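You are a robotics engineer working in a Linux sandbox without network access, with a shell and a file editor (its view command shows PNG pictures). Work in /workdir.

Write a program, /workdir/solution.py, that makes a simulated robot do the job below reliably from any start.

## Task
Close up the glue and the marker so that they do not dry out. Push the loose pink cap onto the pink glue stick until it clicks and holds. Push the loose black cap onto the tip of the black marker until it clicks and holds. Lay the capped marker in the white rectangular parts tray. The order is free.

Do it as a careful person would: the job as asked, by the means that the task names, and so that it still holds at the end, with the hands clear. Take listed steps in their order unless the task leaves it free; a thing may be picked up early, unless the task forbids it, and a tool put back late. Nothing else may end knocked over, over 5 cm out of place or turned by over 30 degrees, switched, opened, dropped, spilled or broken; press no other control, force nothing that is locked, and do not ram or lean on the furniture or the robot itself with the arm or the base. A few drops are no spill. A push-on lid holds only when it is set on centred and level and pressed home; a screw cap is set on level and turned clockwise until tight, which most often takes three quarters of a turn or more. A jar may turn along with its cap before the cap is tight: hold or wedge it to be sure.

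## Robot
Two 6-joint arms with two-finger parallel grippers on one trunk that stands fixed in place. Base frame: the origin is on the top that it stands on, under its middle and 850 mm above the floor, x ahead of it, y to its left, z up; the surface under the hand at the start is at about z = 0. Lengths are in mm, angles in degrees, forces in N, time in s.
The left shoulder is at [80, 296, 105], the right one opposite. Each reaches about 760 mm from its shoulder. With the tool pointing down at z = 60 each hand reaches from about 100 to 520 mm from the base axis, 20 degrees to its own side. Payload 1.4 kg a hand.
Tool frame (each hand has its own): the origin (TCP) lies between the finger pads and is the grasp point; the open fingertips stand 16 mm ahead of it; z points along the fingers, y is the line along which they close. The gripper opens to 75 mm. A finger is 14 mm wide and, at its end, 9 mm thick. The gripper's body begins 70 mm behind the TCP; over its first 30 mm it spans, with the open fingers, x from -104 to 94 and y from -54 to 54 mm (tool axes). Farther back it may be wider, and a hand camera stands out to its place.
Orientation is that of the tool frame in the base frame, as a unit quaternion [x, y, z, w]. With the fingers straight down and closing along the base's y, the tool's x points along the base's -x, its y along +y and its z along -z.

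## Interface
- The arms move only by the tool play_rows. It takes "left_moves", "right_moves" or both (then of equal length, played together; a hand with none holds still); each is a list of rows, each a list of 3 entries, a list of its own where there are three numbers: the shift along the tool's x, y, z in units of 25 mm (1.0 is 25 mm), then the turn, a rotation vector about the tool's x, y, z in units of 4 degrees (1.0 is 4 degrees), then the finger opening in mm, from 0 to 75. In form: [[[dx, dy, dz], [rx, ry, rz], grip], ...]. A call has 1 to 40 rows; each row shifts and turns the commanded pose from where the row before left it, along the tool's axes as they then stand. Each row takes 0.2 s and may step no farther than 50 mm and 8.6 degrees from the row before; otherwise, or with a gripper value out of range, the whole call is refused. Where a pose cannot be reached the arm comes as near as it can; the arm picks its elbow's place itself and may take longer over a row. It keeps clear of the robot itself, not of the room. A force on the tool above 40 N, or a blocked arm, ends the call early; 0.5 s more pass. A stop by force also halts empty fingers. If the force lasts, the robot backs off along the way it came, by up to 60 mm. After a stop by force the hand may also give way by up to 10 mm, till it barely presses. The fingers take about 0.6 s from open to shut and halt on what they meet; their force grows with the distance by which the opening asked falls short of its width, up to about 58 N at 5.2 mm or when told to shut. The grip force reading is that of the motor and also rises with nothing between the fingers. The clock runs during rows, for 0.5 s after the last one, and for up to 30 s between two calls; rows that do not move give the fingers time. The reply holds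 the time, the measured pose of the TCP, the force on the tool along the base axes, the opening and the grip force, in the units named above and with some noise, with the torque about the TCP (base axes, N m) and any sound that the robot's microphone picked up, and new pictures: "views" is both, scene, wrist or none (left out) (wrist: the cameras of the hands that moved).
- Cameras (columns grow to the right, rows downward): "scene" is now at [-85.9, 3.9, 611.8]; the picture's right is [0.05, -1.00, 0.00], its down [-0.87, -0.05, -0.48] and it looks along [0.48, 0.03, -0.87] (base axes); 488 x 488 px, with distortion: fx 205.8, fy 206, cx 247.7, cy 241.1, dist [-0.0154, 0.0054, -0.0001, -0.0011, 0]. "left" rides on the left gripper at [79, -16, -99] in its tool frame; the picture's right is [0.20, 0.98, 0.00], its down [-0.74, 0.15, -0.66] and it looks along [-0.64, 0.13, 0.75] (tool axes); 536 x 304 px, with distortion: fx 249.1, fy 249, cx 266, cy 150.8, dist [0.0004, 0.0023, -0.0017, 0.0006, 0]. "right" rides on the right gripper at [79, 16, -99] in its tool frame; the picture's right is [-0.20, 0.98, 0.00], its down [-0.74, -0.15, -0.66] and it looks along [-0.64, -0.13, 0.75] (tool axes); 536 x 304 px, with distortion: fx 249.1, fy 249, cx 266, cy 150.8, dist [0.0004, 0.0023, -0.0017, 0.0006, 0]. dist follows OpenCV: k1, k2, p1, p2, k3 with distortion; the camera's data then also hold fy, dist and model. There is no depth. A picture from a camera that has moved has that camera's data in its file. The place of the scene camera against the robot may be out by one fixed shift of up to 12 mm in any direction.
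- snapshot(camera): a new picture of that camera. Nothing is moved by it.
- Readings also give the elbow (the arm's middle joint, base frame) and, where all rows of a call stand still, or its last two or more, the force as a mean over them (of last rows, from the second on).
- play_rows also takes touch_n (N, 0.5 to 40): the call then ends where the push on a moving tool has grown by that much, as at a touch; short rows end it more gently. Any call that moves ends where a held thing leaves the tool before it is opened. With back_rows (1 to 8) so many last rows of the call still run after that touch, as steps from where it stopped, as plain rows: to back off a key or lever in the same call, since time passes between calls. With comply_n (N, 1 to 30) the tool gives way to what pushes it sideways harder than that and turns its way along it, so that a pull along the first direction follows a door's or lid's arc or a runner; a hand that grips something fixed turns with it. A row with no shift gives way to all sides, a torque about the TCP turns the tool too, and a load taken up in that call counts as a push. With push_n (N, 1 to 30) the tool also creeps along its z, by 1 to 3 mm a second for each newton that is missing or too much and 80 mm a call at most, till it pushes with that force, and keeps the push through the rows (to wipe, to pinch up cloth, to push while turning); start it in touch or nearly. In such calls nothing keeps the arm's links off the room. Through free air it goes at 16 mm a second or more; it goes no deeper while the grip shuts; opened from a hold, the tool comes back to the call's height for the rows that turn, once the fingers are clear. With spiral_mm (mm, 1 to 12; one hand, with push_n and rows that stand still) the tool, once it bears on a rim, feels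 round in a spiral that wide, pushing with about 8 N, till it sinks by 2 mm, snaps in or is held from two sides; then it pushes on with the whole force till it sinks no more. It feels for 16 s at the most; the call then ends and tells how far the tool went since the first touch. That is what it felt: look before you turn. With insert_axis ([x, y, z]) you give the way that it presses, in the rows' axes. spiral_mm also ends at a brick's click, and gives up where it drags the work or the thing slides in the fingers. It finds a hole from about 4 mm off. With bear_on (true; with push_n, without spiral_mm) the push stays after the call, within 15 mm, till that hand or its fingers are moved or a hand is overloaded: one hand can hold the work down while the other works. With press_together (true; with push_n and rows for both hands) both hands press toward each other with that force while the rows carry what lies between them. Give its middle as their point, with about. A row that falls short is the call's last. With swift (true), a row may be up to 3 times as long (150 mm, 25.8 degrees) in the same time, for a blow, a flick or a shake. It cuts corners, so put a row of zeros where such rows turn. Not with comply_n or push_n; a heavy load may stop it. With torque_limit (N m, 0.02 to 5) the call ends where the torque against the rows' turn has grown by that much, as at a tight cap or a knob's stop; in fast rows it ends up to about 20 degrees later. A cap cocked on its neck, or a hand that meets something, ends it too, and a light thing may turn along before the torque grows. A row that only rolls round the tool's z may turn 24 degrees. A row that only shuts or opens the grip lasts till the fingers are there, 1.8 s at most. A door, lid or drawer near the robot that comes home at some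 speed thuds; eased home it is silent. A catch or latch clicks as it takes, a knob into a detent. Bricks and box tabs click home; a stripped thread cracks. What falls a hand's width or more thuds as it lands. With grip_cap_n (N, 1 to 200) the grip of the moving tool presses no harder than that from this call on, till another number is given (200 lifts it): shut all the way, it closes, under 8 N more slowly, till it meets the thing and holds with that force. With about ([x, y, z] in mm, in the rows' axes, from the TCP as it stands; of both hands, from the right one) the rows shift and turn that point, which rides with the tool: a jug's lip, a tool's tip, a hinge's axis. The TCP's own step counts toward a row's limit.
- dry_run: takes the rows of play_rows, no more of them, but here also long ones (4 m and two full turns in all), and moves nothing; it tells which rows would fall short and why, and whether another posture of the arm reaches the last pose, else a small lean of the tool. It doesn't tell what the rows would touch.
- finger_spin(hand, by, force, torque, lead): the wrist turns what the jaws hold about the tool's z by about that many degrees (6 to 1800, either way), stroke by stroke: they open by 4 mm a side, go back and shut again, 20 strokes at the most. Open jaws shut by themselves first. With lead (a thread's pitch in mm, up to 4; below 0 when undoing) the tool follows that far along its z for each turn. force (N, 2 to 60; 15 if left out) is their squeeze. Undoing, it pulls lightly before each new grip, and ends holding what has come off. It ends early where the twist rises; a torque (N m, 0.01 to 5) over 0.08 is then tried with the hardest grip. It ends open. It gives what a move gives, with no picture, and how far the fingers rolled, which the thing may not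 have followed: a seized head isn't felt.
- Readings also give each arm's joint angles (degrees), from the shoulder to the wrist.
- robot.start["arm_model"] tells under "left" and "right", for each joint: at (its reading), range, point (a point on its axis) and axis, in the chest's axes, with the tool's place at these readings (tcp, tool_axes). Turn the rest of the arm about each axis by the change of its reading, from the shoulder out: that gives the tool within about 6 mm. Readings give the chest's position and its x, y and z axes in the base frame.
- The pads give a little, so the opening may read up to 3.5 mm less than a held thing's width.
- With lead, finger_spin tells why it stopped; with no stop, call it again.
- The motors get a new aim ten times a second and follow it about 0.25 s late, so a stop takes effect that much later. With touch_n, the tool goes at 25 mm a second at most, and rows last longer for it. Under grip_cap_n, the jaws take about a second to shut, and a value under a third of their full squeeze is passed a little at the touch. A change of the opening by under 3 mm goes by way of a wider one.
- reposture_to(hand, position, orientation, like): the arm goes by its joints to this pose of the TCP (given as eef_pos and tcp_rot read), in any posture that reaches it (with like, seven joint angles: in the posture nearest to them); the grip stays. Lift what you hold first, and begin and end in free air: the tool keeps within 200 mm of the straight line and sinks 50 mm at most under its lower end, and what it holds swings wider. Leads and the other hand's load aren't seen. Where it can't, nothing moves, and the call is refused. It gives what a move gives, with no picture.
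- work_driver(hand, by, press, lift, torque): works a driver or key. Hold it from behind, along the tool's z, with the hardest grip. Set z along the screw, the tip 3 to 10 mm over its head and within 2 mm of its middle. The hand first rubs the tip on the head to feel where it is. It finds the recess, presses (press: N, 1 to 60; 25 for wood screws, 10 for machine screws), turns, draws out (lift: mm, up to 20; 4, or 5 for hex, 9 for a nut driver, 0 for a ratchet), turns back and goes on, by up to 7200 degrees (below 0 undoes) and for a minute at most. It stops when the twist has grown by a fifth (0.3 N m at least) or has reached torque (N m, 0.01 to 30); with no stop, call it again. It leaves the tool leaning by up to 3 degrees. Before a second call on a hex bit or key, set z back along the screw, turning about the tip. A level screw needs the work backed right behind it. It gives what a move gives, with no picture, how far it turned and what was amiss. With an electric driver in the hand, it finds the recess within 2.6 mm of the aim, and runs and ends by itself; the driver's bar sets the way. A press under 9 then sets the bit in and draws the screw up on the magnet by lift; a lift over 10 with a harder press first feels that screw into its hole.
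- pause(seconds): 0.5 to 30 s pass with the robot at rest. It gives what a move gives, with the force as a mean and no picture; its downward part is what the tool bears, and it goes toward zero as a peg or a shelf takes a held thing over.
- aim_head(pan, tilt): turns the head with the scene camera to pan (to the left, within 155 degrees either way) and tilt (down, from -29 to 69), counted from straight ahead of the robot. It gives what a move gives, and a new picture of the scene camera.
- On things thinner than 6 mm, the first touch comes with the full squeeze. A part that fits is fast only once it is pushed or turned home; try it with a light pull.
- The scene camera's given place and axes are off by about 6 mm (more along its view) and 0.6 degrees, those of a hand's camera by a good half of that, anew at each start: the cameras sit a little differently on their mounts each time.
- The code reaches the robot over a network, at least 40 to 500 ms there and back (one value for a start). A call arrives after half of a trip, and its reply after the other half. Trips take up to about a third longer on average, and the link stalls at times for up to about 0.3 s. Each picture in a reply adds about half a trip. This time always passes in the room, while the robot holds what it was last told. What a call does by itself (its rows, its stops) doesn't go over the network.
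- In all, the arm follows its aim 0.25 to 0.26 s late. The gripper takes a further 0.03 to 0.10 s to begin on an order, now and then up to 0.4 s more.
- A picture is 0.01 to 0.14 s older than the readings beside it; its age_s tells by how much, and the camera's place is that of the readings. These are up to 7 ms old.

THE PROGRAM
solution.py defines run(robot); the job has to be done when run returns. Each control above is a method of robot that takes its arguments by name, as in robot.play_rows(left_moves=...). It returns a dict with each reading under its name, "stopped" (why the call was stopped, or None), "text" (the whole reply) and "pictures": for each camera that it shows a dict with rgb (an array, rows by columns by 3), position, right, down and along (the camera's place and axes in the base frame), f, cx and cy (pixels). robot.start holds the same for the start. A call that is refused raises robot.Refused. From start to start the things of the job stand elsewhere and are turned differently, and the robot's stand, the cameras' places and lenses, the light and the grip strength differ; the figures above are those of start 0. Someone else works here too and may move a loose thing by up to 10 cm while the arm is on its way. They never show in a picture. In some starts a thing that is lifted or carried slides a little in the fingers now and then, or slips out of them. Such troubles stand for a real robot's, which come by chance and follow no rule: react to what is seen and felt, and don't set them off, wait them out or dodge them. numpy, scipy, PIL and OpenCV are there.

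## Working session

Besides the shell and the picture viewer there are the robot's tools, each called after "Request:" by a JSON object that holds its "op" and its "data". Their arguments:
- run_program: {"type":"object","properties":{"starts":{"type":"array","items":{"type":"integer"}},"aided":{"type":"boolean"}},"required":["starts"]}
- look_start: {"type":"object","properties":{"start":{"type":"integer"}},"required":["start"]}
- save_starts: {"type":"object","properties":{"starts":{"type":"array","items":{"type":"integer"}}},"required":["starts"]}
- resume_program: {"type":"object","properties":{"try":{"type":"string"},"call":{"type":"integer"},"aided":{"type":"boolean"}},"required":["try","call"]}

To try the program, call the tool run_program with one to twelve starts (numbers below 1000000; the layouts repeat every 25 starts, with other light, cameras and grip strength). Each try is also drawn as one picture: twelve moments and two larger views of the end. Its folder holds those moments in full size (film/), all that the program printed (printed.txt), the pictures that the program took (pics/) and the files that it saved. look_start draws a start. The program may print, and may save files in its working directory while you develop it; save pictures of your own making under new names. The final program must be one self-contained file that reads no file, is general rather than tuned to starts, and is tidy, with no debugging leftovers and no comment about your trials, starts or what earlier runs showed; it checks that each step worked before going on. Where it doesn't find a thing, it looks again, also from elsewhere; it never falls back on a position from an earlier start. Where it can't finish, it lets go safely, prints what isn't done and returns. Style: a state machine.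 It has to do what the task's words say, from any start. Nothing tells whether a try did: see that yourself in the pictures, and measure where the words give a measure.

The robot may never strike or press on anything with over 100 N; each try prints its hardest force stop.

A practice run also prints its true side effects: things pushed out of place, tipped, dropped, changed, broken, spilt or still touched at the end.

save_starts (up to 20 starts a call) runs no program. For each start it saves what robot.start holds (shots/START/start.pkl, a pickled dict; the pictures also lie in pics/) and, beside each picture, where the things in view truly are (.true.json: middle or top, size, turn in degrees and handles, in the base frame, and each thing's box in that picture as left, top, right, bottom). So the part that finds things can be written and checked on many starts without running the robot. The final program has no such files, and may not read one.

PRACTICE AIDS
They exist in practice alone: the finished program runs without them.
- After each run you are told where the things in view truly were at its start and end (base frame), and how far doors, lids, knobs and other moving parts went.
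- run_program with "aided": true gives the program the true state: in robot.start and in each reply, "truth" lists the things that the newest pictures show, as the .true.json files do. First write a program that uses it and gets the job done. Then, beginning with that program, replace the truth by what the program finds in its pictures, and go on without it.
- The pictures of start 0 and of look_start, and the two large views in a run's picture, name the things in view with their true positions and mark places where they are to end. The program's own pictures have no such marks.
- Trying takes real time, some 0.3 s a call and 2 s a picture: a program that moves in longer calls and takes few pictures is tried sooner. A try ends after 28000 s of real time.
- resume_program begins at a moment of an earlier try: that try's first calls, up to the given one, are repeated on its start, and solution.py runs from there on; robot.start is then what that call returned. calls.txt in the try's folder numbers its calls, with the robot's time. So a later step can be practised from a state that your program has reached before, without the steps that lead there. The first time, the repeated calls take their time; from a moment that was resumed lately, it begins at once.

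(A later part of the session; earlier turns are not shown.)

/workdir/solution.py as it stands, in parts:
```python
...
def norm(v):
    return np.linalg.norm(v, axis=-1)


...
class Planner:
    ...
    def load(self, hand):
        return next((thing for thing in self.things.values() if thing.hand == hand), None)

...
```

```bash
cd /workdir; cat > dev/ends2.py <<'EOF'
import sys, glob, json, os, cv2, numpy as np
run=sys.argv[1]; tray=json.loads(sys.argv[2]); tiles=[]
def proj(f,P):
    j=json.load(open(f)); R=np.array([j['right'],j['down'],j['along']]); p=R@(np.array(P)-j['position'])
    return j,p,p[:2]/max(p[2],1)*j['f']+[j['cx'],j['cy']]
def crop(f,u,w,h,W,H):
    im=cv2.copyMakeBorder(cv2.imread(f[:-4]+'png'),300,300,300,300,0); u=(u+300).astype(int)
    return cv2.resize(im[u[1]-h:u[1]+h,u[0]-w:u[0]+w],(W,H),interpolation=cv2.INTER_CUBIC)
for k,(x,y) in tray.items():
    d=f'/workdir/runs/{run}_start{k}/pics'; best=None
    for f in sorted(glob.glob(d+'/*_left.json')+glob.glob(d+'/*_right.json')):
        j,p,u=proj(f,[x,y,10])
        if p[2]>20 and 170<u[0]<370 and 20<u[1]<200 and np.linalg.norm(p)<300 and j['along'][2]<-0.4: best=(f,u)
    s=sorted(glob.glob(d+'/*_scene.json'))[-1]
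    b=crop(s,proj(s,[x,y,10])[2],30,30,180,180)
    a=crop(best[0],best[1],100,90,200,180) if best else np.zeros((180,200,3),np.uint8)
    t=np.hstack([a,b]); cv2.putText(t,k+' '+(os.path.basename(best[0])[:5] if best else ''),(3,14),0,0.5,(0,0,255),2); tiles.append(t)
cv2.imwrite('/tmp/ends.png',np.vstack([np.hstack(tiles[i:i+3]) for i in range(0,len(tiles),3)]))
EOF
python dev/ends2.py 047 '{"1036":[557,88],"1037":[506,93],"1038":[568,113],"1039":[569,72],"1040":[518,140],"1041":[501,246],"1042":[452,220],"1043":[557,170],"1044":[407,51],"1045":[539,11],"1046":[487,1],"1047":[572,156]}'; cmp solution.py runs/047_start1047/solution.py && echo same; for k in 1042 1047; do ls runs/047_start$k/pics/*_scene.png | xargs -n1 basename | tr '\n' ' '; echo; done
```

```text
same
000_scene.png 009_scene.png 018_scene.png 066_scene.png 352_scene.png 
000_scene.png 009_scene.png 020_scene.png 133_scene.png 214_scene.png 
```

View /tmp/ends.png

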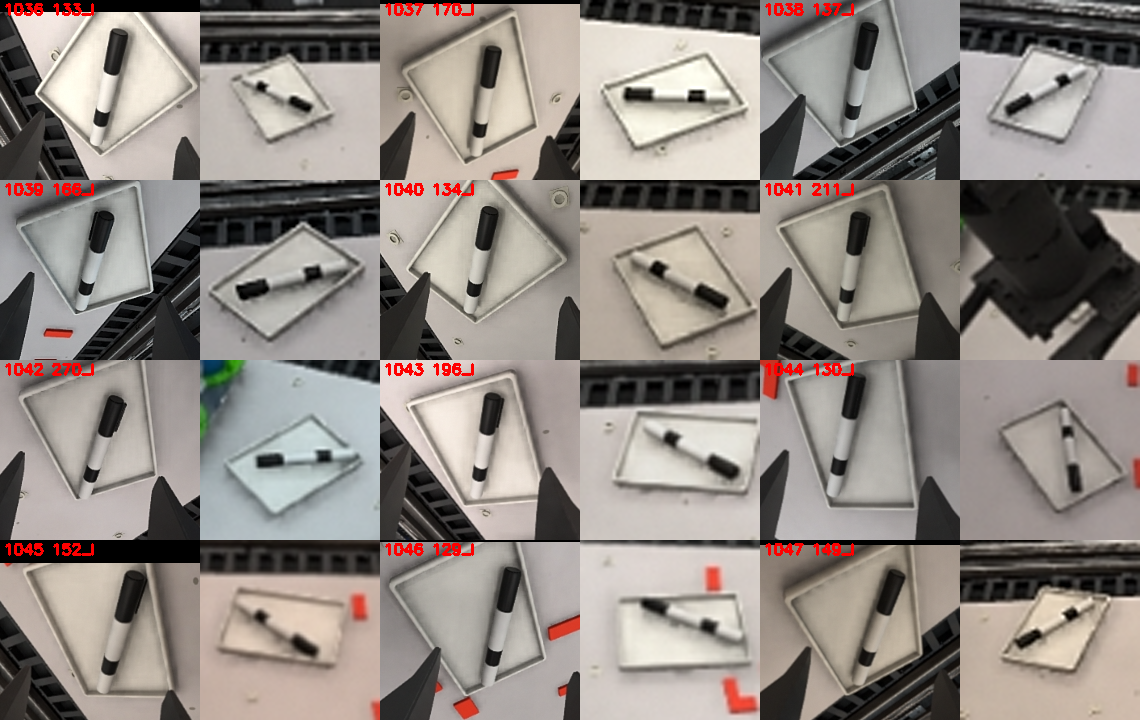

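```bash
cd /workdir; python - <<'EOF'
import cv2,numpy as np
T=[]
for k,ns in ((1042,('009','018')),(1047,('009','020'))):
    for n in ns:
        im=cv2.imread(f'runs/047_start{k}/pics/{n}_scene.png')[150:370,100:330].copy(); cv2.putText(im,f'{k} {n}',(3,14),0,0.5,(0,0,255),2); T.append(im)
cv2.imwrite('/tmp/a.png',np.hstack(T))
EOF
grep -nE "open\(|pickle|imwrite|imread|truth|import os|import sys|np\.(load|save)" solution.py; grep -nE "^(import|from) " solution.py; grep -n "print(" solution.py; grep -niE "#.*(trial|practice|debug|earlier run|todo|start [0-9])" solution.py; wc -l solution.py
```

```text
7:import collections
8:import contextlib
9:import enum
10:import itertools
11:import re
13:import cv2
14:import numpy as np
15:from scipy.spatial import cKDTree
16:from scipy.spatial.transform import Rotation
1949:                print(f"{state.name}: {why}")
2157:            print("Not done: the hands could not be emptied and parked.")
2163:            print(f"Not done: the {closure.cap.name} is not on the {closure.body.name}.")
2165:            print("Not done: the capped marker was not seen to lie in the tray.")
2167:            print("Not done: the capped glue stick was not seen to stand on the table.")
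2172 solution.py
```

View /tmp/a.png

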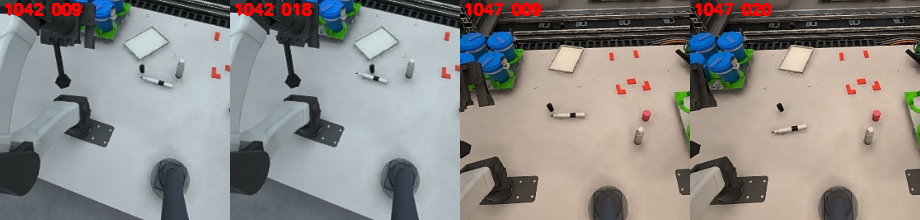

